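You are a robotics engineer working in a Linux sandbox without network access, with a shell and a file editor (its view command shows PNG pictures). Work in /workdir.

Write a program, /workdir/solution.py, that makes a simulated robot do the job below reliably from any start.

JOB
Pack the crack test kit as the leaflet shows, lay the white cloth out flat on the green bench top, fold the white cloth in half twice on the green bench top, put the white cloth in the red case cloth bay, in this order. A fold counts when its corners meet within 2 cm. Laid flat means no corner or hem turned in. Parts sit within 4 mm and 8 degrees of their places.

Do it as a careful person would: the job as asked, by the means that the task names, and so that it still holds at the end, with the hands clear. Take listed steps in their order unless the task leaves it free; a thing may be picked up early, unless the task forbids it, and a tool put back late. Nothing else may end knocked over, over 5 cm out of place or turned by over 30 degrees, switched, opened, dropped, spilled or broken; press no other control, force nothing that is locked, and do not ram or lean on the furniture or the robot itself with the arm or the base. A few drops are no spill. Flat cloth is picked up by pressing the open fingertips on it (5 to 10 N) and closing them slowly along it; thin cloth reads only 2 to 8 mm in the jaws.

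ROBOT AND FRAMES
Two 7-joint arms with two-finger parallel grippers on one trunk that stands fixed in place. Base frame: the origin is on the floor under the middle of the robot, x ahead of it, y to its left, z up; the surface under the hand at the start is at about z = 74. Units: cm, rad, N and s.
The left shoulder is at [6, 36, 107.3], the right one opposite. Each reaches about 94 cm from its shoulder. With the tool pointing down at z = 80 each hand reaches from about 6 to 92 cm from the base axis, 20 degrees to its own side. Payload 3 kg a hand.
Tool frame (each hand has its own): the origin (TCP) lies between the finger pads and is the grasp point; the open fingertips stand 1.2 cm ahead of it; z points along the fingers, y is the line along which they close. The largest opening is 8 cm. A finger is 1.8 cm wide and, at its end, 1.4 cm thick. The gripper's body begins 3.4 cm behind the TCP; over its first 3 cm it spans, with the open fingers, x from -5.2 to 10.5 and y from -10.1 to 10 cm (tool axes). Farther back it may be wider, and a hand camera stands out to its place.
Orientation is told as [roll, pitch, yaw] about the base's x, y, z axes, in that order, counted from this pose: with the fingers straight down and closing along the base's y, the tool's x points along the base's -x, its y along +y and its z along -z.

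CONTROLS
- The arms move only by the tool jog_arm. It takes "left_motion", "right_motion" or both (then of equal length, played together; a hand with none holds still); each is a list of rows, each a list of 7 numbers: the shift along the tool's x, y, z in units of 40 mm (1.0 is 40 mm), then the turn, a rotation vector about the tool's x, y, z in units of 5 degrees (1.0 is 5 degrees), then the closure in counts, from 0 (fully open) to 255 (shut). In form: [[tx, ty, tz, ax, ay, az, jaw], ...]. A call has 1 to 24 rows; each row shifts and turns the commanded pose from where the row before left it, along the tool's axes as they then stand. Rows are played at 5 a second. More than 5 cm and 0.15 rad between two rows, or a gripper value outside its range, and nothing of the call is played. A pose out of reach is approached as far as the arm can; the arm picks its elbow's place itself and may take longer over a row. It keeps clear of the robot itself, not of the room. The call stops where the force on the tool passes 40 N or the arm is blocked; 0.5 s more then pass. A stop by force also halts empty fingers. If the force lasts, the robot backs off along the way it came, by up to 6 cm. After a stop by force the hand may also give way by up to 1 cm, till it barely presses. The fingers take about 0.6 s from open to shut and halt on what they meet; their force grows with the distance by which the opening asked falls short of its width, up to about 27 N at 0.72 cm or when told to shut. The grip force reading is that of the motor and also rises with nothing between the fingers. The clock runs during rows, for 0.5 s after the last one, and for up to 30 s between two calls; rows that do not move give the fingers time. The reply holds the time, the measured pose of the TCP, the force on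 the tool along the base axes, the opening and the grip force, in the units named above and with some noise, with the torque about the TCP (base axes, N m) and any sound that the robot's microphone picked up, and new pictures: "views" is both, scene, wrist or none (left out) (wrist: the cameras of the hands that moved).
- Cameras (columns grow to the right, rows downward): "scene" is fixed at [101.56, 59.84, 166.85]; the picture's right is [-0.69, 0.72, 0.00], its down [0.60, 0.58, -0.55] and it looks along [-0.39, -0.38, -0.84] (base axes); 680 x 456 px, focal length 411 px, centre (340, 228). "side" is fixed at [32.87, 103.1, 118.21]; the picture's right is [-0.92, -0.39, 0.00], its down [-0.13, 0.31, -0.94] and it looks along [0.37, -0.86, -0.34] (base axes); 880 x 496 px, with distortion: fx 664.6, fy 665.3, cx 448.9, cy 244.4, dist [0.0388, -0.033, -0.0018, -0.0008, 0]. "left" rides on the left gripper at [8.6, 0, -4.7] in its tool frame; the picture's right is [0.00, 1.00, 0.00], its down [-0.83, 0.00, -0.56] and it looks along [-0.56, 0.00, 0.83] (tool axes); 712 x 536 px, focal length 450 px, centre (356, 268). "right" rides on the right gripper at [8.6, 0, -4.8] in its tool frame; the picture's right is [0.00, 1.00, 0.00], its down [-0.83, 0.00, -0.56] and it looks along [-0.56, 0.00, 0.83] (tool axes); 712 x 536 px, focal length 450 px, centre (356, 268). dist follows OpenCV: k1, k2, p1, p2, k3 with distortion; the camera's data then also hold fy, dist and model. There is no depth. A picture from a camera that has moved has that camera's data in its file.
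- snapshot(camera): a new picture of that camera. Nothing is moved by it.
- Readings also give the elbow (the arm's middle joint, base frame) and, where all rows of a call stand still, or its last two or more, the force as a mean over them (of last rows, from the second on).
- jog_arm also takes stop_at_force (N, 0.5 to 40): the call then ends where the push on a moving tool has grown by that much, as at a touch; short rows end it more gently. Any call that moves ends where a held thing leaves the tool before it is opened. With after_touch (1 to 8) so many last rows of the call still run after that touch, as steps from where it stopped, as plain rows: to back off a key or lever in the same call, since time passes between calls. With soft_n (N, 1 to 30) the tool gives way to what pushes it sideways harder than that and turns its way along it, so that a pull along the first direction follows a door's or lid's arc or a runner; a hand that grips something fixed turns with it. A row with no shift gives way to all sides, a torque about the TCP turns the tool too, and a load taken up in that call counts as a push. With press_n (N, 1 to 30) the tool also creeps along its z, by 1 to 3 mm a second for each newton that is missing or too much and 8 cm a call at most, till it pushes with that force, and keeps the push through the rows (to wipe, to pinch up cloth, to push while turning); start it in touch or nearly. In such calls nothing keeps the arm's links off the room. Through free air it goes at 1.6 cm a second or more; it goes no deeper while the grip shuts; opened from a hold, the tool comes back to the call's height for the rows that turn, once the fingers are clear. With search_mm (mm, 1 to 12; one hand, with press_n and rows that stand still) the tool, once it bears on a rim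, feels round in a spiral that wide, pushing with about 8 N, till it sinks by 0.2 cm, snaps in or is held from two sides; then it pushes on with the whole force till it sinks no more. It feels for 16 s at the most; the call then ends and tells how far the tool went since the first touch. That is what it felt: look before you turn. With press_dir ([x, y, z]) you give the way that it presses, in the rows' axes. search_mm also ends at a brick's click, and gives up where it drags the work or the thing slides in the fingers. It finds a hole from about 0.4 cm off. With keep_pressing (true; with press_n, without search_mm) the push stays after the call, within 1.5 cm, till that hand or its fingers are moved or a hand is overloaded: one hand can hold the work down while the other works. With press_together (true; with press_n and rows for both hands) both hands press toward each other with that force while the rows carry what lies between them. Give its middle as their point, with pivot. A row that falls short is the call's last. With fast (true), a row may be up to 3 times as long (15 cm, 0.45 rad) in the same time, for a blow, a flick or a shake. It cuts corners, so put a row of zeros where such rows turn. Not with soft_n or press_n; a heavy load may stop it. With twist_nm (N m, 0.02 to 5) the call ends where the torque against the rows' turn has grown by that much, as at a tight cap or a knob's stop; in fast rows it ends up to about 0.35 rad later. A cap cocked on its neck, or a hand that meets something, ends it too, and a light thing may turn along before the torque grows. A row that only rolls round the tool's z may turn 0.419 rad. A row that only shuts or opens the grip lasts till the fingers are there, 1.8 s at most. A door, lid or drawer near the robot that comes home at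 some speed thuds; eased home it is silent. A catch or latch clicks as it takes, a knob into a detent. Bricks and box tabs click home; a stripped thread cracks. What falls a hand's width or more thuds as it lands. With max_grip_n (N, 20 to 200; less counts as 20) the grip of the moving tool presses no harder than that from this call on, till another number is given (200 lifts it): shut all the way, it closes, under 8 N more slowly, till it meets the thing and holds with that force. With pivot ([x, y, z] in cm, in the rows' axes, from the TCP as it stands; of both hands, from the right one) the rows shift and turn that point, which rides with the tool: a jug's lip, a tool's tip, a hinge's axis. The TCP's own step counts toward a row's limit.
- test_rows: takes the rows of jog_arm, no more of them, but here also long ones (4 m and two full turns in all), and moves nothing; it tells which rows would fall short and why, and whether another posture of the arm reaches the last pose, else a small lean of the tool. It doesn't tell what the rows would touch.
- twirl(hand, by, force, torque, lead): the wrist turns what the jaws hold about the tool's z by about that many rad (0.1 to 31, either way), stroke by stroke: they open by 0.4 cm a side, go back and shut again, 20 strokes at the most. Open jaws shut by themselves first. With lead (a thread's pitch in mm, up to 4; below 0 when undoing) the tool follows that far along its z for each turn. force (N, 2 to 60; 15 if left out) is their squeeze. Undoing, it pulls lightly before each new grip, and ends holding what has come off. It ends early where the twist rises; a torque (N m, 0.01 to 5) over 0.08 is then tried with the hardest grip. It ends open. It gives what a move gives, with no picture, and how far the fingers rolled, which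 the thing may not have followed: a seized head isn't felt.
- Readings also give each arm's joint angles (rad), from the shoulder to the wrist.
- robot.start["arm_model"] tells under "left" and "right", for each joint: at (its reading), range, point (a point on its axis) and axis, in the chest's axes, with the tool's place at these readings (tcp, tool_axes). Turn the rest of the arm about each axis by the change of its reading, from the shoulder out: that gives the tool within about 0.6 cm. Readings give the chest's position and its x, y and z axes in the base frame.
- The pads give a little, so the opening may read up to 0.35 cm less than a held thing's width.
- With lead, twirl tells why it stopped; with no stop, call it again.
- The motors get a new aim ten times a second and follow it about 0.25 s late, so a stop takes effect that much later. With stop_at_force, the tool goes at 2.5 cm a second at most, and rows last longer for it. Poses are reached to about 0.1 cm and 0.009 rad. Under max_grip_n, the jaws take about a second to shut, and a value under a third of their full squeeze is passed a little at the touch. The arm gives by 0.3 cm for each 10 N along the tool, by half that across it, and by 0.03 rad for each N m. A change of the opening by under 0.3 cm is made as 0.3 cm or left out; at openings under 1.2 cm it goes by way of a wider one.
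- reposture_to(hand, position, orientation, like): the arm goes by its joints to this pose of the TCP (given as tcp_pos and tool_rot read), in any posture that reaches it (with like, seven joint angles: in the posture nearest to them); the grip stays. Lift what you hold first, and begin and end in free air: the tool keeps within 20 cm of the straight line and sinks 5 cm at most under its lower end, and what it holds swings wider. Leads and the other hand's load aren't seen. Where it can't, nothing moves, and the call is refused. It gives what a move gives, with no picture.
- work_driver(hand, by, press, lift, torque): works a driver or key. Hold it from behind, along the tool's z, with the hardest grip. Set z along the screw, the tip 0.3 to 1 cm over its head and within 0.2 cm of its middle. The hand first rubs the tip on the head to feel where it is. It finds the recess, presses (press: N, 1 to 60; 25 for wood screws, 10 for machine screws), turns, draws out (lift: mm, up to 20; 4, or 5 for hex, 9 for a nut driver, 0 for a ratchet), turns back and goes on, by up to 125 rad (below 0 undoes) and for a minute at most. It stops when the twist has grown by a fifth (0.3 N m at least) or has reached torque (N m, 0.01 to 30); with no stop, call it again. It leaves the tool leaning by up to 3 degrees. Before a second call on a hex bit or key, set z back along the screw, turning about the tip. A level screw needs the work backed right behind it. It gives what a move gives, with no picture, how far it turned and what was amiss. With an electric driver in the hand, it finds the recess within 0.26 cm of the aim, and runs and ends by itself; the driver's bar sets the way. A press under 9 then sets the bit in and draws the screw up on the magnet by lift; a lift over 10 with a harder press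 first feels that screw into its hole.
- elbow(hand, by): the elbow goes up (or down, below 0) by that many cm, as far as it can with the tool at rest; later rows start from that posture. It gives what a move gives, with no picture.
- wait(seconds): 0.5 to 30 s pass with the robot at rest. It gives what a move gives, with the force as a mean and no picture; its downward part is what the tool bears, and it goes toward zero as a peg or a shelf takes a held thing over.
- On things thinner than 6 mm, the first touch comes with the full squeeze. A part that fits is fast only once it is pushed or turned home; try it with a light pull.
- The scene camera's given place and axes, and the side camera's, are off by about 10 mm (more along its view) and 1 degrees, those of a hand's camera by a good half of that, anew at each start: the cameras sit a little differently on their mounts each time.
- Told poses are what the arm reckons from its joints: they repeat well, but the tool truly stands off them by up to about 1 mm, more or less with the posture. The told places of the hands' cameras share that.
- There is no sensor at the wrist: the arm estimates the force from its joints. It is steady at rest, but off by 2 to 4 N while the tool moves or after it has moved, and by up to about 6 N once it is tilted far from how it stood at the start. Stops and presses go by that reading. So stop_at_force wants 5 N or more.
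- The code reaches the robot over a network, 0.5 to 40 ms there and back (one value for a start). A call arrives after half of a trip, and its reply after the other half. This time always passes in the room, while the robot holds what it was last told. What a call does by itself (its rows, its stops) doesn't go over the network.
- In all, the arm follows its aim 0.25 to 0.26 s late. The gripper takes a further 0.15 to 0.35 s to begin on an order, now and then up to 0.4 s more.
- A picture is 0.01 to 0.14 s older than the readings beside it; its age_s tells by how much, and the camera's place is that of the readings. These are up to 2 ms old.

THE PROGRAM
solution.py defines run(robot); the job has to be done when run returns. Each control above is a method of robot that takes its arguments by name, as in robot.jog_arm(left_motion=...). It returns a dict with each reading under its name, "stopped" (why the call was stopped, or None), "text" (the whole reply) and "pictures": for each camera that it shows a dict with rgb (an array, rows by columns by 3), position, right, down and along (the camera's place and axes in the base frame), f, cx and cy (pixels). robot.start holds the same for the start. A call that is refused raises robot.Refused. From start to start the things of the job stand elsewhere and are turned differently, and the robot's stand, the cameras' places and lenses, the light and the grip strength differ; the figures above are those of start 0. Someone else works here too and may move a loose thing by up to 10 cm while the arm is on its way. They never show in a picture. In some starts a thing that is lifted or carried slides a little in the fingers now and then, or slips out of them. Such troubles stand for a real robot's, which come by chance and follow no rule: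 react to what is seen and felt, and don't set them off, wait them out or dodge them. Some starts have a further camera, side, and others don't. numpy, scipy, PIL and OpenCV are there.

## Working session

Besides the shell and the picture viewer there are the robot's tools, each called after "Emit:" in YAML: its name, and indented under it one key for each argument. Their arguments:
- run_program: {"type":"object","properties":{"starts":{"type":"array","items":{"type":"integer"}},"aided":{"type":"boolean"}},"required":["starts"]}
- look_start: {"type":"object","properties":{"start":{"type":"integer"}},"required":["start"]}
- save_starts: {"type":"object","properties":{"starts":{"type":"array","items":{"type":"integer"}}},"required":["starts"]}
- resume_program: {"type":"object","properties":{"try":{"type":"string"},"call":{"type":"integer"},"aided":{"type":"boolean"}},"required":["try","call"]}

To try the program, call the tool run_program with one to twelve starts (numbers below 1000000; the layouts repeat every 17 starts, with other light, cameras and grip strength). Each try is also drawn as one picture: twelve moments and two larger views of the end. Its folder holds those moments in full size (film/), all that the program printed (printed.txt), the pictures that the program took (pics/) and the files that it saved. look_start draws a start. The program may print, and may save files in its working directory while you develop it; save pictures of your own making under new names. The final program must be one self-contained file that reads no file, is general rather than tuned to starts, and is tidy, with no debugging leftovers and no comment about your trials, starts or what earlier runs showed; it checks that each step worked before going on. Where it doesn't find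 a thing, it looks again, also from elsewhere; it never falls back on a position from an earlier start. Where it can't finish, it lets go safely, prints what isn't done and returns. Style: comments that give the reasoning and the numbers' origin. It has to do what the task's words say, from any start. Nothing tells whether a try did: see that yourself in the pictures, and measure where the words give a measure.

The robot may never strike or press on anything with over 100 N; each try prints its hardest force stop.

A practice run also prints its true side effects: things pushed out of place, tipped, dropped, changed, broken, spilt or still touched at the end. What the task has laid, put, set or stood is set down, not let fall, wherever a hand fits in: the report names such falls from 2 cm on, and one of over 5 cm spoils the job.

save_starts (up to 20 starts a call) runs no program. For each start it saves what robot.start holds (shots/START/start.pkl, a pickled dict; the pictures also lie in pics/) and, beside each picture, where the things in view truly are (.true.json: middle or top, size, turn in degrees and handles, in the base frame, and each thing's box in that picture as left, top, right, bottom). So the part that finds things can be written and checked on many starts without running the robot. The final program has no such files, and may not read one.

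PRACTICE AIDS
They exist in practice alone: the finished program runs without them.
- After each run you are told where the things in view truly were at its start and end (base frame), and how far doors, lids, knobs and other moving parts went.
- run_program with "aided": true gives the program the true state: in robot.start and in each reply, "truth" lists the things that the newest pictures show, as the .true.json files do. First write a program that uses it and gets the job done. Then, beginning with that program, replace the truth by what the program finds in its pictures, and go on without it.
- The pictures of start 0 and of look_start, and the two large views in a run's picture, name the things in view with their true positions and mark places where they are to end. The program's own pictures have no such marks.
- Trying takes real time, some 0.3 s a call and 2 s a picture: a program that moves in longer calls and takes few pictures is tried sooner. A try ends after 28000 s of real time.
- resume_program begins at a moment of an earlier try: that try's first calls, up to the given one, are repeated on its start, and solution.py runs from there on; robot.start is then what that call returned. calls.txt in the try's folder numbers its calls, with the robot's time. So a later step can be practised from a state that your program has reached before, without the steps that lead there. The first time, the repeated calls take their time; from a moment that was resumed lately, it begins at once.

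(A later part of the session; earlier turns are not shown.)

```bash
cd /workdir && cat dev/m1_motion.py dev/m2_room.py dev/m5_place.py dev/t_log.py dev/t1.py
```

```text
import math
from dataclasses import dataclass, replace

import cv2
import numpy as np
from scipy import ndimage
from scipy.optimize import least_squares
from scipy.spatial.transform import Rotation

BENCH_Z = 74.0
HANDS = ("left", "right")
OTHER = {"left": "right", "right": "left"}
SHOULDER = {"left": np.array([6.0, 36.0, 107.3]), "right": np.array([6.0, -36.0, 107.3])}
TOOL_DOWN = np.diag([-1.0, 1.0, -1.0])
UP = np.array([0.0, 0.0, 1.0])
FINGERTIP = 1.2


class Unfinished(Exception):
    """A step cannot be completed."""


def unit(v):
    v = np.asarray(v, float)
    return v / np.maximum(np.linalg.norm(v, axis=-1, keepdims=True), 1e-9)


def heading(angle):
    return np.array([math.cos(angle), math.sin(angle)])


def wrap(angle, period=2 * math.pi):
    return (angle + period / 2) % period - period / 2


def at(xy, z):
    return np.array([xy[0], xy[1], z], float)


def turn_z(angle):
    c, s = math.cos(angle), math.sin(angle)
    return np.array([[c, -s, 0.0], [s, c, 0.0], [0.0, 0.0, 1.0]])


@dataclass(frozen=True)
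class Pose:
    """A tool pose: place of the TCP, heading, forward tilt of the fingers, sideways roll, opening."""
    p: np.ndarray
    yaw: float = 0.0
    tilt: float = 0.0
    roll: float = 0.0
    gap: float = 8.0

    @property
    def axes(self):
        angles = np.stack(np.broadcast_arrays(self.roll, -self.tilt, self.yaw), -1)
        return Rotation.from_euler("xyz", angles).as_matrix() @ TOOL_DOWN

    def but(self, **changes):
        return replace(self, **changes)

    def moved(self, by):
        return replace(self, p=self.p + by)

    def at_height(self, z):
        return replace(self, p=at(self.p, z))

    def toward(self, other, share):
        return Pose(*(a + (b - a) * share for a, b in zip(
            (self.p, self.yaw, self.tilt, self.roll, self.gap),
            (other.p, other.yaw, other.tilt, other.roll, other.gap))))


class Arms:
    def __init__(self, robot):
        self.robot = robot
        self.reply = robot.start
        self.aim = {}
        for hand in HANDS:
            self.aim[hand] = Pose(np.zeros(3))
            gap = 0.0 if self.reply[hand + "_grip_force"] > 5 else min(8.0, self.width(hand) + 0.02)
            self.aim[hand] = self.measured(hand).but(gap=gap)

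    def width(self, hand):
        return self.reply[hand + "_width"]

    def force(self, hand):
        return np.array(self.reply.get(hand + "_mean force", self.reply[hand + "_wrist_force"]), float)

    def measured(self, hand):
        roll, pitch, yaw = self.reply[hand + "_tool_rot"]
        aim = self.aim[hand]
        return Pose(np.array(self.reply[hand + "_tcp_pos"], float), aim.yaw + wrap(yaw - aim.yaw), -pitch, roll, aim.gap)

    def _steps(self, paths, step, turn):
        now = {hand: self.aim[hand] for hand in paths}
        steps = []
        for goals in zip(*paths.values()):
            goals = dict(zip(paths, goals))
            count = 1
            for hand, goal in goals.items():
                a = now[hand]
                angle = math.hypot(abs(goal.yaw - a.yaw) + abs(goal.roll - a.roll), goal.tilt - a.tilt)
                count = max(count, math.ceil(np.linalg.norm(goal.p - a.p) / step - 1e-6), math.ceil(angle / turn))
            steps += [{hand: now[hand].toward(goals[hand], i / count) for hand in goals} for i in range(1, count + 1)]
            now = goals
        return steps

    def _rows(self, hand, steps):
        rows, before = [], self.aim[hand]
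        for poses in steps:
            pose, axes = poses[hand], before.axes
            turn = Rotation.from_matrix(axes.T @ pose.axes).as_rotvec(degrees=True)
            closure = min(255.0, max(0.0, 255 * (1 - pose.gap / 8)))
            rows.append([float(v) for v in (*(axes.T @ (pose.p - before.p) / 4), *(turn / 5), closure)])
            before = pose
        return rows

    def _follow(self, hand, now):
        """Where the arm fell short or crept, later rows count from where it is. Errors under 0.25 cm
        and 0.013 rad are only the joints' friction, and the command itself is still the aim."""
        aim = self.aim[hand]
        if np.linalg.norm(aim.p - now.p) > 0.25:
            aim = aim.but(p=now.p)
        if Rotation.from_matrix(aim.axes.T @ now.axes).magnitude() > 0.013:
            aim = now.but(p=aim.p)
        self.aim[hand] = aim

    def play(self, paths, step=4.0, turn=0.13, **options):
        """Moves the hands through their lists of poses, in step. Returns why it stopped, or None."""
        steps = self._steps(paths, step, turn)
        for first in range(0, len(steps), 24):
            chunk = steps[first:first + 24]
            lines = {hand: [self.aim[hand]] + [poses[hand] for poses in chunk] for hand in paths}
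            self.reply = self.robot.jog_arm(**{hand + "_motion": self._rows(hand, chunk) for hand in paths}, **options)
            stopped = self.reply["stopped"]
            if "press_n" not in options and any(np.linalg.norm(self.measured(hand).p - line[-1].p) > 2.0 for hand, line in lines.items()):
                stopped = stopped or "the arm fell short"
            for hand, line in lines.items():
                self.aim[hand] = line[-1]
                now = self.measured(hand)
                if stopped:
                    fine = [a.toward(b, s) for a, b in zip(line, line[1:]) for s in np.linspace(0, 1, 11)]
                    self.aim[hand] = min(fine, key=lambda q: np.linalg.norm(q.p - now.p) + 5 * abs(q.yaw - now.yaw) + 5 * abs(q.tilt - now.tilt))
                self._follow(hand, now)
            if stopped:
                return stopped
        return None

    def would_reach(self, paths):
        steps = self._steps(paths, 400.0, 10.0)
        return "fall short" not in self.robot.test_rows(**{hand + "_motion": self._rows(hand, steps) for hand in paths})["text"]

    def move(self, hand, *poses, **options):
        return self.play({hand: list(poses)}, **options)

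    def set_gap(self, hand, gap, **options):
        self.aim[hand] = self.aim[hand].but(gap=gap)
        return self.move(hand, self.aim[hand], **options)


# ---------------------------------------------------------------- reach and clearance

@dataclass(frozen=True)
class Column:
    """An obstacle that stands on the bench: a box with rounded corners, up to the height top."""
    middle: np.ndarray
    top: float
    half: tuple = (0.0, 0.0)
    radius: float = 0.0
    yaw: float = 0.0

    def distance(self, points):
        local = np.abs((points[..., :2] - self.middle) @ turn_z(self.yaw)[:2, :2]) - self.half
        beside = np.linalg.norm(np.maximum(local, 0), axis=-1) + np.minimum(local.max(-1), 0) - self.radius
        above = points[..., 2] - self.top
        return np.hypot(np.maximum(beside, 0), np.maximum(above, 0)) + np.minimum(np.maximum(beside, above), 0)


def lattice(*axes):
    return np.stack(np.meshgrid(*axes, indexing="ij"), -1).reshape(-1, len(axes))


# The rigid part of the hand in the tool frame: body, connector, camera with its bracket.
HAND_POINTS = np.vstack([lattice([-1.7, 1.7], np.linspace(-10.3, 10.3, 11), [-3.4]),
                         lattice([-2.4, 2.4], np.linspace(-10.3, 10.3, 11), [-5.5, -9.5]),
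                         lattice([-3.2, 3.2], np.linspace(-10.0, 10.0, 7), [-13.0]),
                         lattice([-5.2, -3.6], [-1.5, 0.0, 1.5], [-4.0, -6.3, -8.6]),
                         lattice([7.4, 9.2, 11.1], [-2.1, 0.0, 2.1], [-4.7, -6.7, -8.8]),
                         lattice([4.8], [-2.0, 2.0], [-7.0])])


def finger_points(gap):
    section = np.array([[0.0, 1.2], [1.4, 1.2], [1.4, -0.3], [2.0, -1.5], [2.6, -2.7]])
    return np.array([[x, side * (gap / 2 + y), z] for x in (-0.9, 0.9) for side in (-1, 1) for y, z in section])


def dot(a, b):
    return (a * b).sum(-1)


class Postures:
    """How an arm stands, elbow up, for each of a list of tool poses (link lengths from arm_model)."""

    def __init__(self, hand, poses):
        p, yaw, tilt, roll = (np.array(v) for v in zip(*((q.p, q.yaw, q.tilt, q.roll) for q in poses)))
        self.p, self.axes, self.gap = p, Pose(p, yaw, tilt, roll).axes, max(q.gap for q in poses)
        fingers = self.axes[..., 2]
        flange = p - 20.7 * fingers
        wrist = flange + 8.8 * unit(SHOULDER[hand] - flange)
        for _ in range(3):
            span = np.linalg.norm(wrist - SHOULDER[hand], axis=-1)
            line = unit(wrist - SHOULDER[hand])
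            left = unit(np.cross(UP, line))
            # Upper arm (32.7) and forearm (39.3) form a triangle; the forearm's axis is 0.21 rad steeper.
            drop = np.arccos(np.clip((39.3 ** 2 + span ** 2 - 32.7 ** 2) / (78.6 * span), -1, 1))[:, None] + 0.21
            forearm = np.cos(drop) * line - np.sin(drop) * np.cross(line, left)
            hinge = np.cross(forearm, fingers)
            # The wrist's hinge is square to forearm and fingers. It stays level when they are in line.
            level = np.abs(dot(fingers, left)) < 0.15
            across = unit(np.where(level[:, None], left - dot(left, fingers)[:, None] * fingers, hinge))
            wrist = flange - 8.8 * np.cross(fingers, across)
        twist = yaw + wrap(np.arctan2(-dot(across, self.axes[..., 0]), dot(across, self.axes[..., 1])) - yaw)
        twist *= 1 if hand == "left" else -1
        bend = np.arctan2(dot(hinge, across), dot(forearm, fingers))
        # Margins in cm (a rad counts 10): elbow stretched or folded, the last joint's ends, wrist bent
        # too far either way, and a hinge that stands on end.
        self.elbow_spare = np.minimum(71.3 - span, span - 27.0)
        self.spare = np.min([self.elbow_spare, 10 * (1.9 - twist), 10 * (twist + 3.45), 10 * (2.25 - bend),
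                             10 * (bend - np.where(level, -0.3, 0.3)), 10 * dot(across, left) - 2], axis=0)
        # Balls that cover the wrist, its housing (13 cm to the arm's left) and the forearm.
        back, side, self.radii = np.array([(0, 0, 5.6), (0, 4, 5.3), (0, 8.5, 5.0), (7, 8, 4.2), (14, 7, 4.0),
                                           (20, 3, 5.5), (27, 0, 6.0)]).T
        self.balls = wrist[:, None] - back[:, None] * forearm[:, None] + side[:, None] * across[:, None]

    def clearance(self, columns, load=None):
        """The least distance of the arm, and of a load's points (tool frame), from the obstacles.
        These are solid down to the bench, so a clear pose can also be reached straight from above."""
        local = np.vstack([HAND_POINTS, finger_points(self.gap)] + ([] if load is None else [load]))
        points = np.concatenate([self.p[:, None] + local @ self.axes.transpose(0, 2, 1), self.balls], 1)
        radii = np.r_[np.zeros(len(local)), self.radii]
        over_bench = points[:, :len(HAND_POINTS), 2].min(1) - BENCH_Z
        return np.min([over_bench] + [(column.distance(points) - radii).min(1) for column in columns], axis=0)


def between(a, b):
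    count = math.ceil(max(np.linalg.norm(b.p - a.p) / 2.0, abs(b.yaw - a.yaw) / 0.2, abs(b.tilt - a.tilt) / 0.2, 1))
    return [a.toward(b, i / count) for i in range(count + 1)]


def route(hand, start, goal, columns, load=None, margin=1.5):
    """Up, across and down: the lowest way that clears everything by the margin."""
    options = []
    for z in np.arange(min(start.p[2], goal.p[2]), max(start.p[2], goal.p[2], 120.0) + 1, 1.5):
        ends = [q.at_height(max(z, q.p[2])) for q in (start, goal)]
        options.append((Postures(hand, between(*ends)).clearance(columns, load).min(), ends))
        if options[-1][0] >= margin:
            break
    return max(options, key=lambda option: option[0])[1] + [goal]


CAMERA_PLACE = np.array([8.6, 0.0, -4.75])
CAMERA_AXIS = np.array([-0.556, 0.0, 0.831])
CAMERA_SLANT = 0.59


def looking(hand, xy, distance, yaw):
    """The pose from which the hand's camera sees xy in its middle, as steeply as the arm allows."""
    poses = [Pose(np.zeros(3), yaw, slant - CAMERA_SLANT) for slant in sorted(np.arange(-0.4, 0.91, 0.05), key=abs)]
    poses = [q.but(p=at(xy, BENCH_Z) - q.axes @ (CAMERA_PLACE + distance * CAMERA_AXIS)) for q in poses]
    return poses[np.argmax(np.minimum(Postures(hand, poses).spare, 1.0))]


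# ---------------------------------------------------------------- the workplace

PARKED = {"left": Pose(np.array([36.0, 52.0, 110.0])), "right": Pose(np.array([36.0, -52.0, 110.0]))}
# Where the hand camera looks, from the case's middle, and with which heading.
CASE_VIEWS = [((4, -2), 1.2), ((4, -2), -0.2), ((4, -4), -1.6), ((10, -6), -3.0)]
PART_VIEWS = [((15, -32), -3.3), ((-8, -32), -3.1), ((0, -32), -1.5)]
FURTHER_VIEWS = [[((0, -5), -1.0), ((12, -22), -0.3), ((-5, -48), -1.0)], [((18, -45), -0.6), ((-5, 20), 0.0), ((-8, -25), 0.3)]]
FOUND = 0.5
# Until the parts are found, anything as tall as a can may stand anywhere.
ANYWHERE = [Column(np.array([65.0, 0.0]), BENCH_Z + 15.5, (45.0, 80.0))]


class Workplace:
    """The robot, and what it has seen of the bench."""

    def __init__(self, robot):
        self.robot, self.arms = robot, Arms(robot)
        self.cameras = {hand: Camera() for hand in HANDS}
        self.case, self.near_edge, self.pockets = None, None, {}
        self.parts, self.overview = {}, []
        self.leaflet = []
        self.unknown = ANYWHERE

    def obstacles(self, without=None):
        parts = [part.column for name, part in self.parts.items() if name != without]
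        return parts + self.leaflet + self.unknown + (self.case.columns if self.case else [])

    def travel(self, hand, goal, load=None, without=None, margin=3.0):
        """Takes a hand to a pose through free air. Returns why it stopped, or None."""
        return self.arms.move(hand, *route(hand, self.arms.aim[hand], goal, self.obstacles(without), load, margin), turn=0.145)

    def park(self, hand):
        if np.linalg.norm(self.arms.aim[hand].p - PARKED[hand].p) > 3:
            self.travel(hand, PARKED[hand])

    def go(self, hand, goal):
        """The same for an empty hand that works alone; the other one makes way first."""
        self.park(OTHER[hand])
        return self.travel(hand, goal)

    def look(self, hand):
        picture = self.robot.snapshot(camera=hand)["pictures"][hand]
        return View(picture, self.cameras[hand], self.arms.measured(hand).but(gap=self.arms.width(hand)))

    def look_at(self, hand, xy, distance, yaw):
        poses = [looking(hand, xy, distance + farther, yaw) for farther in (0, 4, 8, 12)]
        self.go(hand, poses[np.argmax(np.minimum(Postures(hand, poses).clearance(self.obstacles()), 3.0))])
        return self.look(hand)

    def find_case(self):
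        """Finds the case, and calibrates the left camera on it. Returns the views."""
        for xy in [(50, 26), (62, 26), (50, 10), (50, 42), (55, -5)]:
            views = [self.look_at("left", xy, 48, 0.0)]
            case, support = search_case(views)
            if support > 0.35:
                views += [self.look_at("left", case.xy(offset), 39, yaw) for offset, yaw in CASE_VIEWS]
                case, support = calibrate(views, case, (1.0, 1.0, 0.05), self.parts.values())
                if support > 0.6:
                    self.case = case
                    return views
        raise Unfinished("the case is not to be seen")

    def follow_case(self):
        """Finds the case again, as it may have been moved; what is packed has gone along. Returns the views."""
        views = [self.look_at("left", self.case.xy((2, -2)), 44, yaw) for yaw in (0.0, -1.0)]
        case, support = self.case.fitted(views, self.parts.values())
        if support < 0.6:
            case, support = search_case(views)
        if support < 0.4:
            raise Unfinished("the case is not to be seen")
        self.case = case
        self.parts = {name: self.home(part.kind) if part.sunk else part for name, part in self.parts.items()}
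        return views

    def calibrate_right_camera(self):
        for distance in (44, 50):
            views = [self.look_at("right", self.case.xy((3, -5)), distance, yaw) for yaw in (0.4, 1.4)]
            if calibrate(views, self.case, (0, 0, 0), self.parts.values())[1] > 0.6:
                return

    def survey(self):
        """Finds everything but the cloth."""
        views = self.find_case()
        self.read_tags(views)
        self.leaflet = search_leaflet(views, self.case)[0]
        self.calibrate_right_camera()
        self.find_parts(KINDS)
        self.leaflet, score = search_leaflet(views + self.overview, self.case)
        if score < FOUND:
            self.leaflet = [Column(self.case.xy((32, 4)), BENCH_Z + 26.5, (12.0, 30.0))]
        self.near_edge, score = search_near_edge(views + self.overview, self.case)
        if score < FOUND:
            raise Unfinished("the bench's near edge is not to be seen")

    def read_tags(self, views):
        """Each can belongs in the pocket that is tagged with its colour."""
        spots = np.array([at(self.case.xy(tag), Case.CAN_FOAM) for tag in Case.TAGS])[:, None] + lattice([0], [-1, 0, 1], [0])
        colours = ("blue", "red", "white")
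        shares = agreement(views, lambda eye: [(colour, spots) for colour in colours])
        self.pockets = {colour + " can": Case.CAN_POCKETS[share.argmax()] for colour, share in zip(colours, shares)}
        if len(set(self.pockets.values())) < 3:
            raise Unfinished("the pockets' tags cannot be told apart")
        self.pockets.update(Case.SMALL_POCKETS)

    def home(self, kind):
        """The part as it is to sit in its pocket."""
        pocket = self.pockets[kind.name]
        rim = Case.CAN_FOAM if pocket in Case.CAN_POCKETS else Case.LOW_FOAM
        return Part(kind, at(self.case.xy(pocket), Case.FLOOR), turn_z(self.case.yaw), rim - Case.FLOOR)

    def others(self, kind):
        return [part for name, part in self.parts.items() if name != kind.name]

    def resting_places(self):
        """Points, 0.4 cm apart, of the bench and of the case's floor and foam."""
        xy = self.case.middle + lattice(np.arange(-22, 41, 0.4), np.arange(-70, 36, 0.4))
        places = np.c_[xy, np.full(len(xy), BENCH_Z)]
        places[self.case.footprint.distance(places) < 0, 2] = Case.FLOOR
        for foam in self.case.columns[-2:]:
            places[foam.distance(places) < 0, 2] = foam.top
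        return places

    def find_parts(self, kinds):
        """Finds these parts, standing on the bench at first, then lying too and from further places."""
        for kind in kinds:
            self.parts.pop(kind.name, None)
        self.overview, self.unknown, places = [], ANYWHERE, self.resting_places()
        for round_, spots in enumerate([PART_VIEWS] + FURTHER_VIEWS):
            self.overview += [self.look_at("left", self.case.xy(offset), 48, yaw) for offset, yaw in spots]
            for kind in kinds:
                if kind.name not in self.parts:
                    self._find_part(kind, places if round_ else places[places[:, 2] == BENCH_Z], round_ > 0)
            if len(self.parts) == len(KINDS):
                self.unknown = []
                return
        raise Unfinished("not to be seen: " + ", ".join(kind.name for kind in kinds if kind.name not in self.parts))

    def _find_part(self, kind, places, thorough):
        others = self.others(kind)
        part, score = search_part(kind, self.overview, places, standing(kind), others)
        if score < 0.7 and thorough:
            part, score = max((part, score), search_part(kind, self.overview, places, lying(kind), others), key=lambda found: found[1])
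        if score > (FOUND if thorough else 0.6):
            self.parts[kind.name] = part


import pickle, traceback
class Logged:
    """dev only: logs every call; truth goes to the log and is hidden from the program"""
    def __init__(s, robot):
        s._r = robot; s.start = robot.start; s.Refused = robot.Refused; s.log = []; s.notes = []; s.T = {}; s.t = 0; s.cap = 1e9; s.line = ''; s.add('start', {}, robot.start)
    def add(s, name, k, r):
        e = {a: b for a, b in r.items() if a != 'pictures'}
        e['pictures'] = {c: {a: b for a, b in p.items() if a != 'rgb'} for c, p in (r.get('pictures') or {}).items()}
        s.log.append((name, k, e)); s.t = r.get('t', s.t)
        for t in r.get('truth') or []: s.T[t['name']] = t
        if r.get('stopped'): s.note('STOP', r['stopped'][:200])
    def note(s, *a):
        with np.printoptions(precision=2, suppress=True, linewidth=200):
            s.notes.append('[%d %.0fs] ' % (len(s.log) - 1, s.t) + ' '.join('%.2f' % v if isinstance(v, float) else str(v) for v in a))
    def __getattr__(s, name):
        def f(**k):
            if s.t > s.cap: raise RuntimeError('cap')
            r = getattr(s._r, name)(**k); s.add(name, k, r); return r
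        return f
    def save(s):
        pickle.dump(s.log, open('log.pkl', 'wb')); open('notes.txt', 'w').write('\n'.join(s.notes) + '\n')

LOG = None
def short(v):
    if isinstance(v, Part): return '%s%s%s' % (v.kind.name, np.round(v.foot, 2).tolist(), ('y%.2f' % v.yaw if v.kind.half_length else '') + ('' if v.axes[2, 2] > .999 else ' up%s' % np.round(v.axes[:, 2], 2).tolist()))
    if isinstance(v, Pose): return 'P%s y%.2f t%.2f r%.2f g%.1f' % (np.round(v.p, 1).tolist(), v.yaw, v.tilt, v.roll, v.gap)
    if isinstance(v, Case): return 'case%s %.3f' % (np.round(v.middle, 2).tolist(), v.yaw)
    if isinstance(v, Kind): return v.name
    if isinstance(v, (float, np.floating)): return '%.2f' % v
    if isinstance(v, np.ndarray): return str(np.round(v, 2).tolist()) if v.size <= 12 else 'arr'
    if isinstance(v, (tuple, list)): return '(' + ' '.join(short(a) for a in v[:6]) + ')'
    if isinstance(v, dict): return '{' + ' '.join('%s:%s' % (a, short(b)) for a, b in v.items()) + '}'
    if isinstance(v, (str, bool, int, np.bool_, np.integer)) or v is None: return str(v)
    return getattr(v, 'brief', '-')

def traced(f, name, args=False):
    def g(*a, **k):
        r = f(*a, **k); LOG.note(name, short([x for x in a if short(x) != '-']) if args else '', '->', short(r)); return r
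    return g

def trace(*names):
    for n in names:
        args = n.endswith('+'); n = n.rstrip('+')
        if '.' in n:
            c, m = n.split('.'); setattr(globals()[c], m, traced(getattr(globals()[c], m), n, args))
        else: globals()[n] = traced(globals()[n], n, args)

def logged(go):
    def run(robot):
        global LOG
        LOG = Logged(robot)
        try: go(LOG)
        except Exception: LOG.note(traceback.format_exc()); LOG.line += ' ' + traceback.format_exc().strip().split('\n')[-1][:90]
        finally: LOG.save(); print(LOG.line)
    return run

trace('calibrate', 'search_part', 'plan_transfer', 'find_in_fingers+', 'take', 'lower_into', 'transfer', 'is_there', 'find_again', 'Case.fitted', 'plan_lift', 'set_fingertips', 'pinch', 'is_flat', 'Sheet.misfit', 'Arms.would_reach', 'laying_line', 'slide+')
def cl(tag):
    t = LOG.T.get('white cloth') or {}; c = np.array(t.get('own_corners', np.zeros((4, 3))))
    d = lambda i, j: np.linalg.norm(c[i, :2] - c[j, :2])
    m = {'flat': t.get('lies_open'), 'strip': '%.1f/%.1f' % (d(0, 3), d(1, 2))}.get(tag, '%.1f' % max(d(i, j) for i in range(4) for j in range(4)))
    LOG.note('CLOTH', tag, m, c.tolist(), t.get('lies_open'), t.get('top_z')); LOG.line += ' %s %s' % (tag, m)
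@logged
def run(robot):
    LOG.cap = 620; LOG.line = ''
    w = Workplace(robot); w.survey(); LOG.note('mounts', w.cameras['left'].mount, w.cameras['right'].mount)
    pack(w); LOG.line += 'packed %d' % LOG.t
    for attempt in range(2):
        try:
            s = lay_flat(w); cl('flat')
            s = fold_to_strip(w, s); cl('strip'); s.misfit(.7, 18.5, 37)
            s = fold_to_square(w, s); cl('square'); s.misfit(0, 18.5, 18.5)
            s = put_in_bay(w, s); cl('bay'); s.misfit(1.57, 18.5, 18.5)
            break
        except Mishap as m:
            LOG.note('MISHAP', m); LOG.line += ' MISHAP'; drop_over_bench(w)
    for h in HANDS: w.park(h)
```

```bash
cd /workdir && cat dev/m7_sheet.py && cat tools/pinches.py tools/calls.py tools/mont.py && ls runs | tail -20 && ls runs/047_start35 runs/047_start35/film && df -h /workdir | tail -1
```

```text
# ---------------------------------------------------------------- seeing the cloth

CLOTH_SIDE = 37.0
CELL = 0.1


def left_of(v):
    return np.array([-v[1], v[0]])


def bearing_of(v):
    return math.atan2(v[1], v[0])


def line_through(points):
    line = cv2.fitLine(points.astype(np.float32), cv2.DIST_HUBER, 0.1, 0.01, 0.01).ravel().astype(float)
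    return line[2:], line[:2]


def crossing(first, second):
    (p, u), (q, v) = first, second
    return p + u * ((q - p) @ left_of(v)) / (u @ left_of(v))


@dataclass(frozen=True)
class Corner:
    """A corner of the cloth's outline, the ways its two legs run, and how unlike a true corner it is."""
    xy: np.ndarray
    legs: tuple
    doubt: float


class Sheet:
    """The cloth from above. The pictures are projected on the level z between the places low and high,
    each spot from the one that sees it most steeply; the cloth is the largest pale patch off the columns."""

    def __init__(self, views, low, high, z, columns=()):
        self.low = np.array(low)
        xs, ys = (np.arange(a, b, CELL) for a, b in zip(low, high))
        spots = lattice(xs, ys, [z]).reshape(len(xs), len(ys), 3)
        steepest, cover, self.light = np.zeros((3, len(xs), len(ys)), np.float32)
        for view in views:
            pixels = np.clip(view.project(spots), -9, 9999).astype(np.float32)
            pale = (1 - view.map("bench")) * (1 - view.map("red")) * (1 - view.map("dark"))
            free, pale, light = (cv2.remap(layer, pixels, None, cv2.INTER_LINEAR) for layer in (view.map("free"), pale, view.tones[..., 2].copy()))
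            steep = (free > 0.99) * unit(view.eye - spots)[..., 2]
            better = steep > steepest
            steepest[better], cover[better], self.light[better] = steep[better], pale[better], light[better]
        coarse = spots[::5, ::5]
        taken = np.min([np.ones(coarse.shape[:2])] + [column.distance(coarse) for column in columns], axis=0) < 0.4
        cover[np.kron(taken, np.ones((5, 5), bool))[:len(xs), :len(ys)]] = 0
        patches, _ = ndimage.label(ndimage.binary_opening(cv2.GaussianBlur(cover, (0, 0), 1) > 0.5, iterations=2))
        self.mask = ndimage.binary_fill_holes(patches == 1 + np.bincount(patches.ravel(), minlength=2)[1:].argmax())
        self.area = self.mask.sum() * CELL ** 2
        # Less than half the twice folded cloth is no cloth.
        self.found = self.area > CLOTH_SIDE ** 2 / 8
        self.whole = self.found and not (ndimage.binary_dilation(self.mask, iterations=4) & (steepest == 0)).any()
        if self.found:
            contour = max(cv2.findContours(self.mask.astype(np.uint8), cv2.RETR_EXTERNAL, cv2.CHAIN_APPROX_NONE)[0], key=len)
            ring = ndimage.gaussian_filter1d(self.low + CELL * contour[:, 0, ::-1], 1.5, axis=0, mode="wrap")
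            run = np.r_[0, np.cumsum(np.linalg.norm(np.diff(ring, axis=0), axis=1))]
            self.outline = np.transpose([np.interp(np.arange(0, run[-1], CELL), run, ring[:, i]) for i in (0, 1)])
            self.middle = self.low + CELL * np.argwhere(self.mask).mean(0)
            self.depth = CELL * ndimage.distance_transform_edt(self.mask)

    def read(self, layer, xy):
        return ndimage.map_coordinates(layer, np.moveaxis((xy - self.low) / CELL, -1, 0), order=1)

    def inner_spots(self, depth):
        """Spots 1 cm apart that lie at least this far inside the outline."""
        return self.low + np.argwhere(self.depth[::10, ::10] > depth) * 10 * CELL

    def corners(self):
        """The outline's corners, the likeliest first. A true corner is square, its hems are straight and
        the pattern runs along them; where a crease meets a hem, that hem runs slantwise into the corner."""
        ring, reach, corners = self.outline, round(3.5 / CELL), []
        ahead, back = (unit(np.roll(ring, shift, 0) - ring) for shift in (-reach, reach))
        sharpness = np.where(self.read(self.depth, ring + ahead + back) > 0, dot(ahead, back), -1)
        for index in np.flatnonzero((sharpness > -0.6) & (sharpness == ndimage.maximum_filter1d(sharpness, reach, mode="wrap"))):
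            sides = [ring[(index + way * np.arange(6, reach)) % len(ring)] for way in (1, -1)]
            lines = [line_through(side) for side in sides]
            legs = tuple(u * np.sign(u @ (p - ring[index])) for p, u in lines)
            if abs(legs[0] @ legs[1]) < 0.7:
                xy, steps = crossing(*lines), np.arange(0.5, 3.7, 0.2)
                light = self.read(self.light, xy + steps[:, None, None] * legs[0] + steps[:, None] * legs[1])
                slantwise = (light - light.mean(0) - light.mean(1)[:, None] + light.mean()).std()
                crooked = max(np.std((side - p) @ left_of(u)) for side, (p, u) in zip(sides, lines))
                corners.append(Corner(xy, legs, abs(legs[0] @ legs[1]) / 0.3 + slantwise / 0.03 + crooked / 0.1))
        return sorted(corners, key=lambda corner: corner.doubt)

    def quad(self, angle):
        """The four sides' crossings, near left, near right, far right and far left for one who faces about
        the heading angle, and the heading that is truly square to the cloth."""
        middle, _, degrees = cv2.minAreaRect(self.outline.astype(np.float32))
        angle += wrap(math.radians(degrees) - angle, math.pi / 2)
        local = (self.outline - middle) @ turn_z(angle)[:2, :2]
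        local /= np.abs(local).max(0)
        lines = [line_through(self.outline[(local[:, axis] * sign > 0) & (np.abs(local[:, 1 - axis]) < np.minimum(0.8, np.abs(local[:, axis])))])
                 for axis, sign in ((1, 1), (0, -1), (1, -1), (0, 1))]
        corners = np.array([crossing(lines[i], lines[(i + 1) % 4]) for i in range(4)])
        return corners, bearing_of(corners[2] + corners[3] - corners[0] - corners[1])

    def misfit(self, angle, depth, width):
        """By how much its sides are shorter and longer than those of a rectangle, and its corners blunt."""
        corners = self.quad(angle)[0]
        excess = np.linalg.norm(corners - np.roll(corners, -1, 0), axis=1) - [width, depth, width, depth]
        return -excess.min(), excess.max(), np.linalg.norm(self.outline - corners[:, None], axis=2).min(1).max()
import sys,pickle,glob,re,numpy as np
def cl(e):
    for t in e.get('truth') or []:
        if t['name']=='white cloth': return np.array(t['own_corners'])
for d in sorted(sum([glob.glob('/workdir/runs/'+a) for a in sys.argv[2:]],[])):
    L=pickle.load(open(d+'/log.pkl','rb')); N=open(d+'/notes.txt').read().split('\n'); last=None
    for l in N:
        m=re.match(r'\[(\d+) ',l)
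        if not m: continue
        if 'set_fingertips' in l: last=int(m.group(1))
        if ' pinch ' in l and last:
            j=int(m.group(1)); k=L[last][1]
            if 'press_n' not in k or str(k['press_n']) not in sys.argv[1].split(','): continue
            H=[h for h in ('left','right') if h+'_motion' in k]; e=L[last][2]
            up=next(i for i in range(last+1,j+1) if 'press_n' not in L[i][1]); u=L[up][2]; c=L[up-1][2]
            s=f"{d[-2:]}:{last} {l.split()[-1][0]} n{up-last-1}"
            for h in H: s+=f" | {h[0]} z{e[h+'_tcp_pos'][2]} r{e[h+'_tool_rot'][0]:+.3f} p{e[h+'_tool_rot'][1]:+.2f} y{e[h+'_tool_rot'][2]:+.2f} F{e[h+'_wrist_force'][2]:.0f}>{c[h+'_wrist_force'][2]:.0f} dz{c[h+'_tcp_pos'][2]-e[h+'_tcp_pos'][2]:+.2f} w{c[h+'_width']}>{u[h+'_width']} g{u[h+'_grip_force']:.0f}"
            a,b=cl(e),cl(c)
            if a is not None and b is not None: s+=' mv'+str(np.linalg.norm((b-a)[:,:2],axis=1).round(1).tolist())
            print(s)
import sys,pickle,glob,numpy as np
run,a,b=sys.argv[1],int(sys.argv[2]),int(sys.argv[3]); h=sys.argv[4] if len(sys.argv)>4 else 'left'; name=sys.argv[5] if len(sys.argv)>5 else None
L=pickle.load(open(glob.glob(f'/workdir/runs/{run}')[0]+'/log.pkl','rb'))
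for i in range(a,min(b+1,len(L))):
    n,k,e=L[i]; o={x:y for x,y in k.items() if 'motion' not in x and x!='press_dir'}
    rows=max([len(v) for x,v in k.items() if 'motion' in x]+[0])
    s=f"{i} {n[:4]} {rows} {list(o.values()) or ''} t{e.get('t','')}"
    for hh in (['left','right'] if h=='both' else [h]):
      if hh+'_tcp_pos' in e: s+=f" {e[hh+'_tcp_pos']} {np.round(e[hh+'_tool_rot'],2).tolist()} F{e[hh+'_wrist_force']} w{e[hh+'_width']} g{e[hh+'_grip_force']}"
    if e.get('stopped'): s+=' STOP'
    for t in e.get('truth') or []:
        if name and name in t['name']: s+=f" T{t.get('own_corners') or t['centre']} {t.get('tilt',t.get('lies_open'))}"
    print(s)
import sys, cv2, numpy as np
def mont(files, cols, out, scale=1.0, labels=None):
    ims=[cv2.imread(f) if isinstance(f,str) else f for f in files]
    ims=[cv2.resize(i,None,fx=scale,fy=scale,interpolation=cv2.INTER_AREA if scale<1 else cv2.INTER_CUBIC) for i in ims]
    h=max(i.shape[0] for i in ims); w=max(i.shape[1] for i in ims)
    rows=(len(ims)+cols-1)//cols
    M=np.zeros((rows*h,cols*w,3),np.uint8)
    for k,i in enumerate(ims):
        r,c=divmod(k,cols); M[r*h:r*h+i.shape[0],c*w:c*w+i.shape[1]]=i
        l=labels[k] if labels else (files[k][-28:] if isinstance(files[k],str) else str(k))
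        cv2.putText(M,l,(c*w+3,r*h+14),0,0.45,(0,0,0),3);cv2.putText(M,l,(c*w+3,r*h+14),0,0.45,(0,255,255),1)
    cv2.imwrite(out,M)
if __name__=='__main__':
    mont(sys.argv[4:],int(sys.argv[2]),sys.argv[1],float(sys.argv[3]))
044_start27
044_start28
044_start29
044_start31
044_start32
044_start33
045_start2
046_start2
047_start34
047_start35
047_start37
047_start38
047_start39
047_start42
047_start44
047_start45
047_start46
047_start48
047_start49
047_start50
runs/047_start35:
calls.txt
film
film.png
log.pkl
notes.txt
pics
printed.txt
solution.py

runs/047_start35/film:
00_0s.png
01_27s.png
02_52s.png
03_89s.png
04_115s.png
05_142s.png
06_179s.png
07_213s.png
08_267s.png
09_318s.png
10_400s.png
11_466s.png
/dev/vda        252G  3.5G   78G   5% /
```

```bash
cd /workdir && python3 tools/pinches.py 7 '047_*' ; echo; python3 tools/pinches.py 12,20 '047_*'; tail -30 runs/047_start35/notes.txt; ls runs/047_start35/pics | tail -20
```

```text
34:155 F n1 | l z75.39 r+0.002 p-0.00 y-1.35 F7>7 dz+0.01 w0.0>0.0 g14 | r z75.49 r-0.003 p+0.00 y+2.08 F7>8 dz+0.01 w0.23>0.23 g31 mv[0.4, 0.1, 1.1, 0.1]
34:170 F n1 | l z75.38 r+0.002 p+0.00 y-1.41 F7>6 dz+0.00 w0.0>0.0 g19 | r z75.46 r+0.000 p+0.01 y+2.22 F7>10 dz+0.01 w0.23>0.23 g31 mv[0.6, 0.4, 1.1, 0.2]
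34:185 T n1 | l z75.39 r+0.002 p-0.00 y-1.45 F7>8 dz+0.03 w0.88>0.25 g8 | r z75.46 r-0.005 p+0.01 y+2.25 F7>6 dz+0.01 w0.25>0.25 g31 mv[0.7, 0.6, 1.1, 0.9]
35:159 T n1 | l z75.35 r-0.002 p+0.00 y-1.69 F7>8 dz+0.01 w0.72>0.18 g14 | r z75.4 r-0.003 p+0.00 y+1.77 F7>9 dz+0.00 w0.22>0.22 g36 mv[0.4, 0.2, 1.0, 1.0]
37:149 T n1 | l z75.34 r+0.002 p-0.00 y-1.50 F6>7 dz+0.01 w0.2>0.2 g12 | r z75.39 r+0.002 p+0.00 y+1.93 F7>6 dz+0.01 w0.23>0.23 g42 mv[0.1, 0.1, 1.1, 1.4]
38:161 F n1 | l z75.38 r+0.000 p+0.00 y-1.71 F8>8 dz+0.00 w0.0>0.0 g14 | r z75.41 r-0.005 p-0.00 y+1.74 F7>8 dz+0.00 w0.24>0.24 g21 mv[1.0, 0.6, 1.3, 0.1]
38:176 T n2 | l z75.39 r+0.002 p-0.00 y-1.75 F7>7 dz+0.01 w1.02>0.26 g4 | r z75.39 r+0.002 p+0.00 y+1.90 F7>6 dz+0.00 w0.24>0.24 g21 mv[0.3, 0.2, 1.1, 0.8]
38:197 F n1 | l z75.39 r+0.002 p-0.01 y-1.52 F7>6 dz+0.01 w0.0>0.0 g16 | r z75.41 r+0.000 p+0.00 y+1.65 F3>8 dz+0.01 w0.98>0.22 g3 mv[1.4, 0.9, 2.3, 0.6]
38:241 F n1 | l z75.37 r+0.007 p+0.00 y-2.46 F8>8 dz+0.00 w1.03>0.2 g8 | r z75.41 r+0.000 p+0.00 y+0.79 F7>2 dz+0.02 w0.0>0.0 g16 mv[0.4, 0.0, 0.1, 0.2]
38:256 F n1 | l z75.37 r+0.005 p+0.00 y-2.14 F7>8 dz+0.00 w0.0>0.0 g17 | r z75.42 r-0.002 p+0.00 y+0.70 F6>12 dz-0.01 w0.0>0.0 g17 mv[0.4, 0.1, 1.1, 1.2]
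38:271 F n1 | l z75.37 r+0.007 p+0.00 y-2.25 F6>6 dz+0.01 w0.0>0.0 g13 | r z75.42 r+0.000 p+0.00 y+0.75 F3>11 dz-0.02 w0.0>0.0 g16 mv[0.3, 1.4, 2.2, 1.3]
39:163 T n1 | l z75.41 r+0.004 p+0.00 y-1.67 F6>7 dz+0.02 w0.91>0.26 g9 | r z75.4 r+0.000 p-0.00 y+1.77 F7>6 dz+0.00 w0.23>0.23 g29 mv[0.5, 0.2, 1.1, 0.7]
39:183 F n1 | l z75.42 r+0.002 p-0.00 y-1.47 F6>12 dz+0.00 w0.18>0.18 g28 | r z75.38 r-0.004 p-0.01 y+1.64 F10>4 dz+0.03 w0.0>0.0 g23 mv[1.4, 0.5, 2.6, 1.1]
42:150 T n1 | l z75.29 r-0.002 p-0.01 y-1.52 F6>7 dz+0.01 w0.16>0.16 g43 | r z75.39 r-0.005 p+0.00 y+1.91 F8>6 dz+0.01 w0.16>0.16 g43 mv[0.4, 0.3, 1.3, 1.2]
44:175 F n1 | l z75.29 r+0.000 p-0.00 y-1.84 F7>8 dz-0.01 w0.0>0.0 g34 | r z75.38 r+0.001 p-0.00 y+1.57 F6>8 dz+0.00 w0.21>0.21 g44 mv[0.5, 0.1, 1.1, 0.3]
44:190 F n1 | l z75.32 r-0.002 p-0.00 y-1.89 F7>7 dz-0.01 w0.0>0.0 g33 | r z75.4 r+0.000 p-0.00 y+1.71 F8>7 dz+0.00 w0.19>0.19 g44 mv[0.7, 0.6, 1.0, 0.3]
44:205 F n1 | l z75.3 r+0.002 p-0.00 y-1.93 F7>7 dz+0.01 w0.0>0.0 g32 | r z75.39 r+0.000 p-0.00 y+1.76 F6>6 dz+0.01 w0.21>0.21 g44 mv[1.0, 0.8, 1.0, 0.2]
44:229 T n1 | l z75.33 r-0.002 p-0.00 y-1.82 F7>7 dz+0.02 w0.19>0.19 g16 | r z75.41 r+0.000 p-0.00 y+1.89 F8>6 dz+0.01 w0.21>0.21 g45 mv[0.5, 0.2, 1.2, 1.2]
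44:260 F n1 | l z75.33 r+0.004 p-0.00 y-1.48 F7>7 dz+0.04 w0.0>0.0 g34 | r z75.37 r-0.002 p-0.00 y+1.62 F6>6 dz+0.02 w0.67>0.67 g36 mv[1.3, 0.9, 0.3, 0.3]
44:277 F n1 | l z75.34 r+0.002 p-0.00 y-1.48 F8>7 dz+0.01 w0.0>0.0 g34 | r z75.37 r-0.002 p-0.00 y+1.60 F7>7 dz+0.03 w0.8>0.78 g34 mv[0.6, 0.7, 0.1, 0.2]
45:175 T n1 | l z75.43 r+0.003 p+0.01 y-1.61 F6>7 dz+0.00 w0.99>0.26 g5 | r z75.36 r-0.002 p-0.00 y+1.86 F7>6 dz+0.01 w0.23>0.23 g23 mv[0.2, 0.1, 1.2, 1.0]
46:188 F n1 | l z75.41 r+0.000 p-0.00 y-1.72 F7>7 dz+0.00 w0.0>0.0 g30 | r z75.41 r-0.004 p+0.00 y+1.74 F8>6 dz+0.00 w0.19>0.19 g39 mv[0.3, 0.1, 1.3, 0.4]
46:203 F n1 | l z75.4 r+0.000 p-0.00 y-1.76 F7>7 dz-0.02 w0.0>0.0 g30 | r z75.41 r+0.002 p-0.00 y+1.60 F7>7 dz+0.01 w0.24>0.24 g39 mv[0.7, 0.7, 1.3, 0.4]
46:218 T n3 | l z75.41 r+0.002 p+0.00 y-1.80 F6>8 dz+0.00 w0.16>0.16 g39 | r z75.42 r+0.000 p-0.01 y+1.81 F7>7 dz-0.01 w0.73>0.68 g4 mv[0.8, 0.9, 0.9, 1.0]
46:249 T n2 | l z75.39 r+0.002 p+0.00 y-1.74 F7>7 dz+0.04 w0.19>0.19 g39 | r z75.45 r+0.005 p+0.00 y+1.68 F8>7 dz+0.01 w0.27>0.27 g39 mv[0.2, 0.0, 0.4, 1.4]
48:156 T n1 | l z75.4 r+0.002 p-0.01 y-1.51 F7>7 dz+0.02 w0.84>0.25 g11 | r z75.39 r+0.000 p+0.01 y+1.94 F7>7 dz+0.01 w0.19>0.19 g36 mv[1.1, 0.5, 1.2, 0.9]

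34:206 T n3 | l z75.37 r+0.001 p-0.00 y-1.50 F13>12 dz+0.02 w0.45>0.25 g31 | r z75.46 r-0.002 p+0.01 y+1.65 F11>13 dz+0.01 w0.3>0.3 g31 mv[3.4, 2.8, 3.3, 2.8]
34:227 T n2 | l z75.39 r+0.000 p+0.00 y-2.47 F20>19 dz+0.03 w0.4>0.4 g31 | r z75.52 r-0.001 p-0.00 y+0.67 F21>18 dz-0.02 w0.38>0.38 g31 mv[2.5, 2.8, 2.7, 2.1]
35:180 T n1 | l z75.36 r+0.002 p-0.00 y-1.55 F11>11 dz+0.01 w0.28>0.28 g37 | r z75.38 r-0.002 p+0.00 y+1.59 F12>11 dz+0.01 w0.3>0.28 g36 mv[4.0, 2.8, 2.9, 2.7]
35:200 T n2 | l z75.48 r+0.000 p-0.14 y-2.48 F19>13 dz+0.04 w0.42>0.42 g10 | r z75.58 r-0.004 p-0.15 y+0.66 F27>18 dz+0.01 w0.72>0.4 g36 mv[3.4, 2.5, 2.5, 2.8]
37:170 T n3 | l z75.35 r+0.000 p-0.01 y-1.56 F10>12 dz-0.01 w0.26>0.26 g42 | r z75.39 r-0.002 p+0.00 y+1.58 F12>13 dz+0.00 w0.26>0.26 g39 mv[4.1, 2.7, 2.4, 2.7]
37:193 T n4 | l z75.59 r+0.000 p-0.29 y-2.49 F4>3 dz+0.00 w0.3>0.3 g42 | r z75.69 r+0.000 p-0.30 y+0.66 F5>3 dz+0.09 w1.06>0.36 g42 mv[2.8, 2.0, 1.8, 2.6]
38:287 T n3 | l z75.38 r+0.000 p-0.00 y-0.84 F12>14 dz+0.00 w0.74>0.25 g19 | r z75.41 r+0.000 p+0.01 y+2.31 F13>12 dz+0.06 w0.86>0.29 g10 mv[2.2, 2.4, 2.1, 2.2]
39:201 T n3 | l z75.41 r+0.002 p-0.01 y-1.57 F13>11 dz+0.00 w0.73>0.26 g27 | r z75.38 r+0.000 p-0.00 y+1.57 F12>12 dz+0.00 w0.26>0.26 g28 mv[2.0, 3.7, 4.4, 2.3]
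39:231 T n1 | l z75.43 r+0.002 p+0.00 y-2.49 F20>20 dz+0.01 w0.39>0.39 g29 | r z75.45 r+0.000 p-0.01 y+0.66 F19>18 dz+0.02 w1.22>1.14 g26 mv[2.5, 2.6, 2.5, 2.6]
42:171 T n3 | l z75.3 r+0.000 p-0.01 y-1.60 F13>12 dz-0.02 w0.24>0.24 g43 | r z75.37 r-0.002 p+0.01 y+1.55 F13>11 dz+0.02 w0.28>0.28 g21 mv[2.1, 3.5, 3.0, 2.1]
42:193 T n1 | l z75.69 r+0.079 p-0.11 y-2.44 F19>19 dz-0.14 w0.32>0.32 g20 | r z75.57 r+0.000 p-0.15 y+0.70 F20>20 dz-0.01 w1.08>1.04 g39 mv[2.7, 3.0, 2.8, 2.7]
44:295 T n3 | l z75.32 r+0.000 p-0.00 y-1.54 F14>12 dz+0.01 w0.23>0.23 g44 | r z75.41 r+0.000 p-0.00 y+1.60 F12>10 dz+0.00 w0.23>0.23 g40 mv[2.3, 2.7, 4.1, 2.2]
45:196 T n1 | l z75.4 r+0.002 p+0.00 y-1.51 F12>12 dz+0.00 w0.3>0.3 g19 | r z75.36 r-0.002 p+0.00 y+1.63 F12>13 dz+0.00 w0.26>0.26 g23 mv[3.9, 2.7, 2.5, 2.9]
45:216 F n5 | l z77.14 r+0.379 p-0.07 y-2.53 F6>3 dz-1.18 w0.0>0.0 g17 | r z75.75 r+0.003 p-0.15 y+0.64 F3>0 dz-0.10 w1.25>1.25 g22 mv[4.9, 0.7, 0.6, 4.5]
45:237 T n1 | l z76.98 r+0.342 p-0.14 y-2.38 F20>19 dz-0.88 w1.09>1.09 g23 | r z75.55 r-0.003 p-0.15 y+0.81 F26>20 dz+0.10 w1.02>0.43 g23 mv[2.2, 2.5, 2.6, 2.5]
48:177 T n1 | l z75.39 r+0.002 p-0.00 y-1.55 F14>18 dz+0.00 w0.25>0.25 g35 | r z75.39 r+0.002 p+0.00 y+1.58 F5>6 dz+0.01 w0.34>0.31 g11 mv[3.2, 2.9, 3.5, 2.6]
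48:196 T n4 | l z75.46 r+0.001 p-0.00 y-2.47 F3>4 dz+0.03 w0.34>0.34 g36 | r z75.54 r+0.000 p+0.00 y+0.66 F2>16 dz-0.09 w1.08>1.05 g36 mv[2.5, 3.3, 3.2, 2.2]
[148 258s] set_fingertips  -> True
[150 263s] slide (right P[53.5, -25.6, 75.5] y1.80 t0.00 r0.00 g7.0 [-6.0, 16.0] 0.00) -> None
[152 267s] Sheet.misfit  -> (15.75 1.46 4.18)
[152 267s] is_flat  -> False
[152 267s] plan_lift  -> ([0.0, 0.0] 0.00 {left:P[69.1, -8.4, 75.5] y-1.69 t0.00 r0.00 g3.0 right:P[59.5, -25.9, 75.5] y1.77 t0.00 r0.00 g3.0})
[159 283s] set_fingertips  -> True
[161 286s] pinch  -> True
[161 286s] laying_line  -> -18.05
[163 296s] STOP stopped in row 10 (left hand): the force on the tool changed by as much as was asked; the commanded pose now lies on the row's line, as far along as the tool got
[172 318s] Sheet.misfit  -> (0.09 0.00 0.62)
[172 318s] is_flat  -> True
[172 318s] CLOTH flat 0.99 [[37.9, -0.4, 74.1], [38.8, -37.5, 74.1], [75.5, -36.2, 74.1], [74.7, 0.3, 74.1]] 0.99 75.00
[173 318s] Arms.would_reach  -> True
[180 332s] set_fingertips  -> True
[182 338s] pinch  -> True
[191 366s] CLOTH strip 0.2/0.4 [[37.5, -13.2, 74.2], [60.5, -42.5, 74.4], [60.9, -42.6, 74.1], [37.5, -13.4, 74.1]] 0.51 76.00
[191 366s] Sheet.misfit  -> (0.34 1.12 1.07)
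[192 366s] Arms.would_reach  -> False
[193 366s] Arms.would_reach  -> True
[200 381s] set_fingertips  -> True
[201 385s] STOP stopped in row 6 (right hand): the force on the tool passed its limit at 40 N (the readings are from after the stop); the commanded pose is now the measured one
[203 388s] pinch  -> True
[213 414s] CLOTH square 2.0 [[42.1, -21.7, 74.2], [42.8, -21.1, 74.1], [41.4, -20.5, 74.1], [41.1, -20.1, 74.1]] 0.27 76.60
[213 414s] Sheet.misfit  -> (0.21 1.34 1.43)
[219 429s] set_fingertips  -> True
[221 434s] slide (left P[51.0, -12.4, 75.5] y-1.56 t0.00 r0.00 g8.0 [-3.99, -0.64] 1.56) -> None
[228 444s] set_fingertips  -> True
[230 446s] pinch  -> True
[238 462s] CLOTH bay 2.7 [[60.0, 19.2, 74.7], [58.6, 18.9, 74.5], [58.0, 17.7, 74.8], [57.8, 17.6, 75.5]] 0.27 77.20
[238 462s] Sheet.misfit  -> (0.03 1.91 1.89)
208_right.json
208_right.png
224_right.json
224_right.png
230_left.json
230_left.png
231_right.json
231_right.png
248_right.json
248_right.png
252_left.json
252_left.png
259_left.json
259_left.png
261_left.json
261_left.png
273_left.json
273_left.png
275_left.json
275_left.png
```

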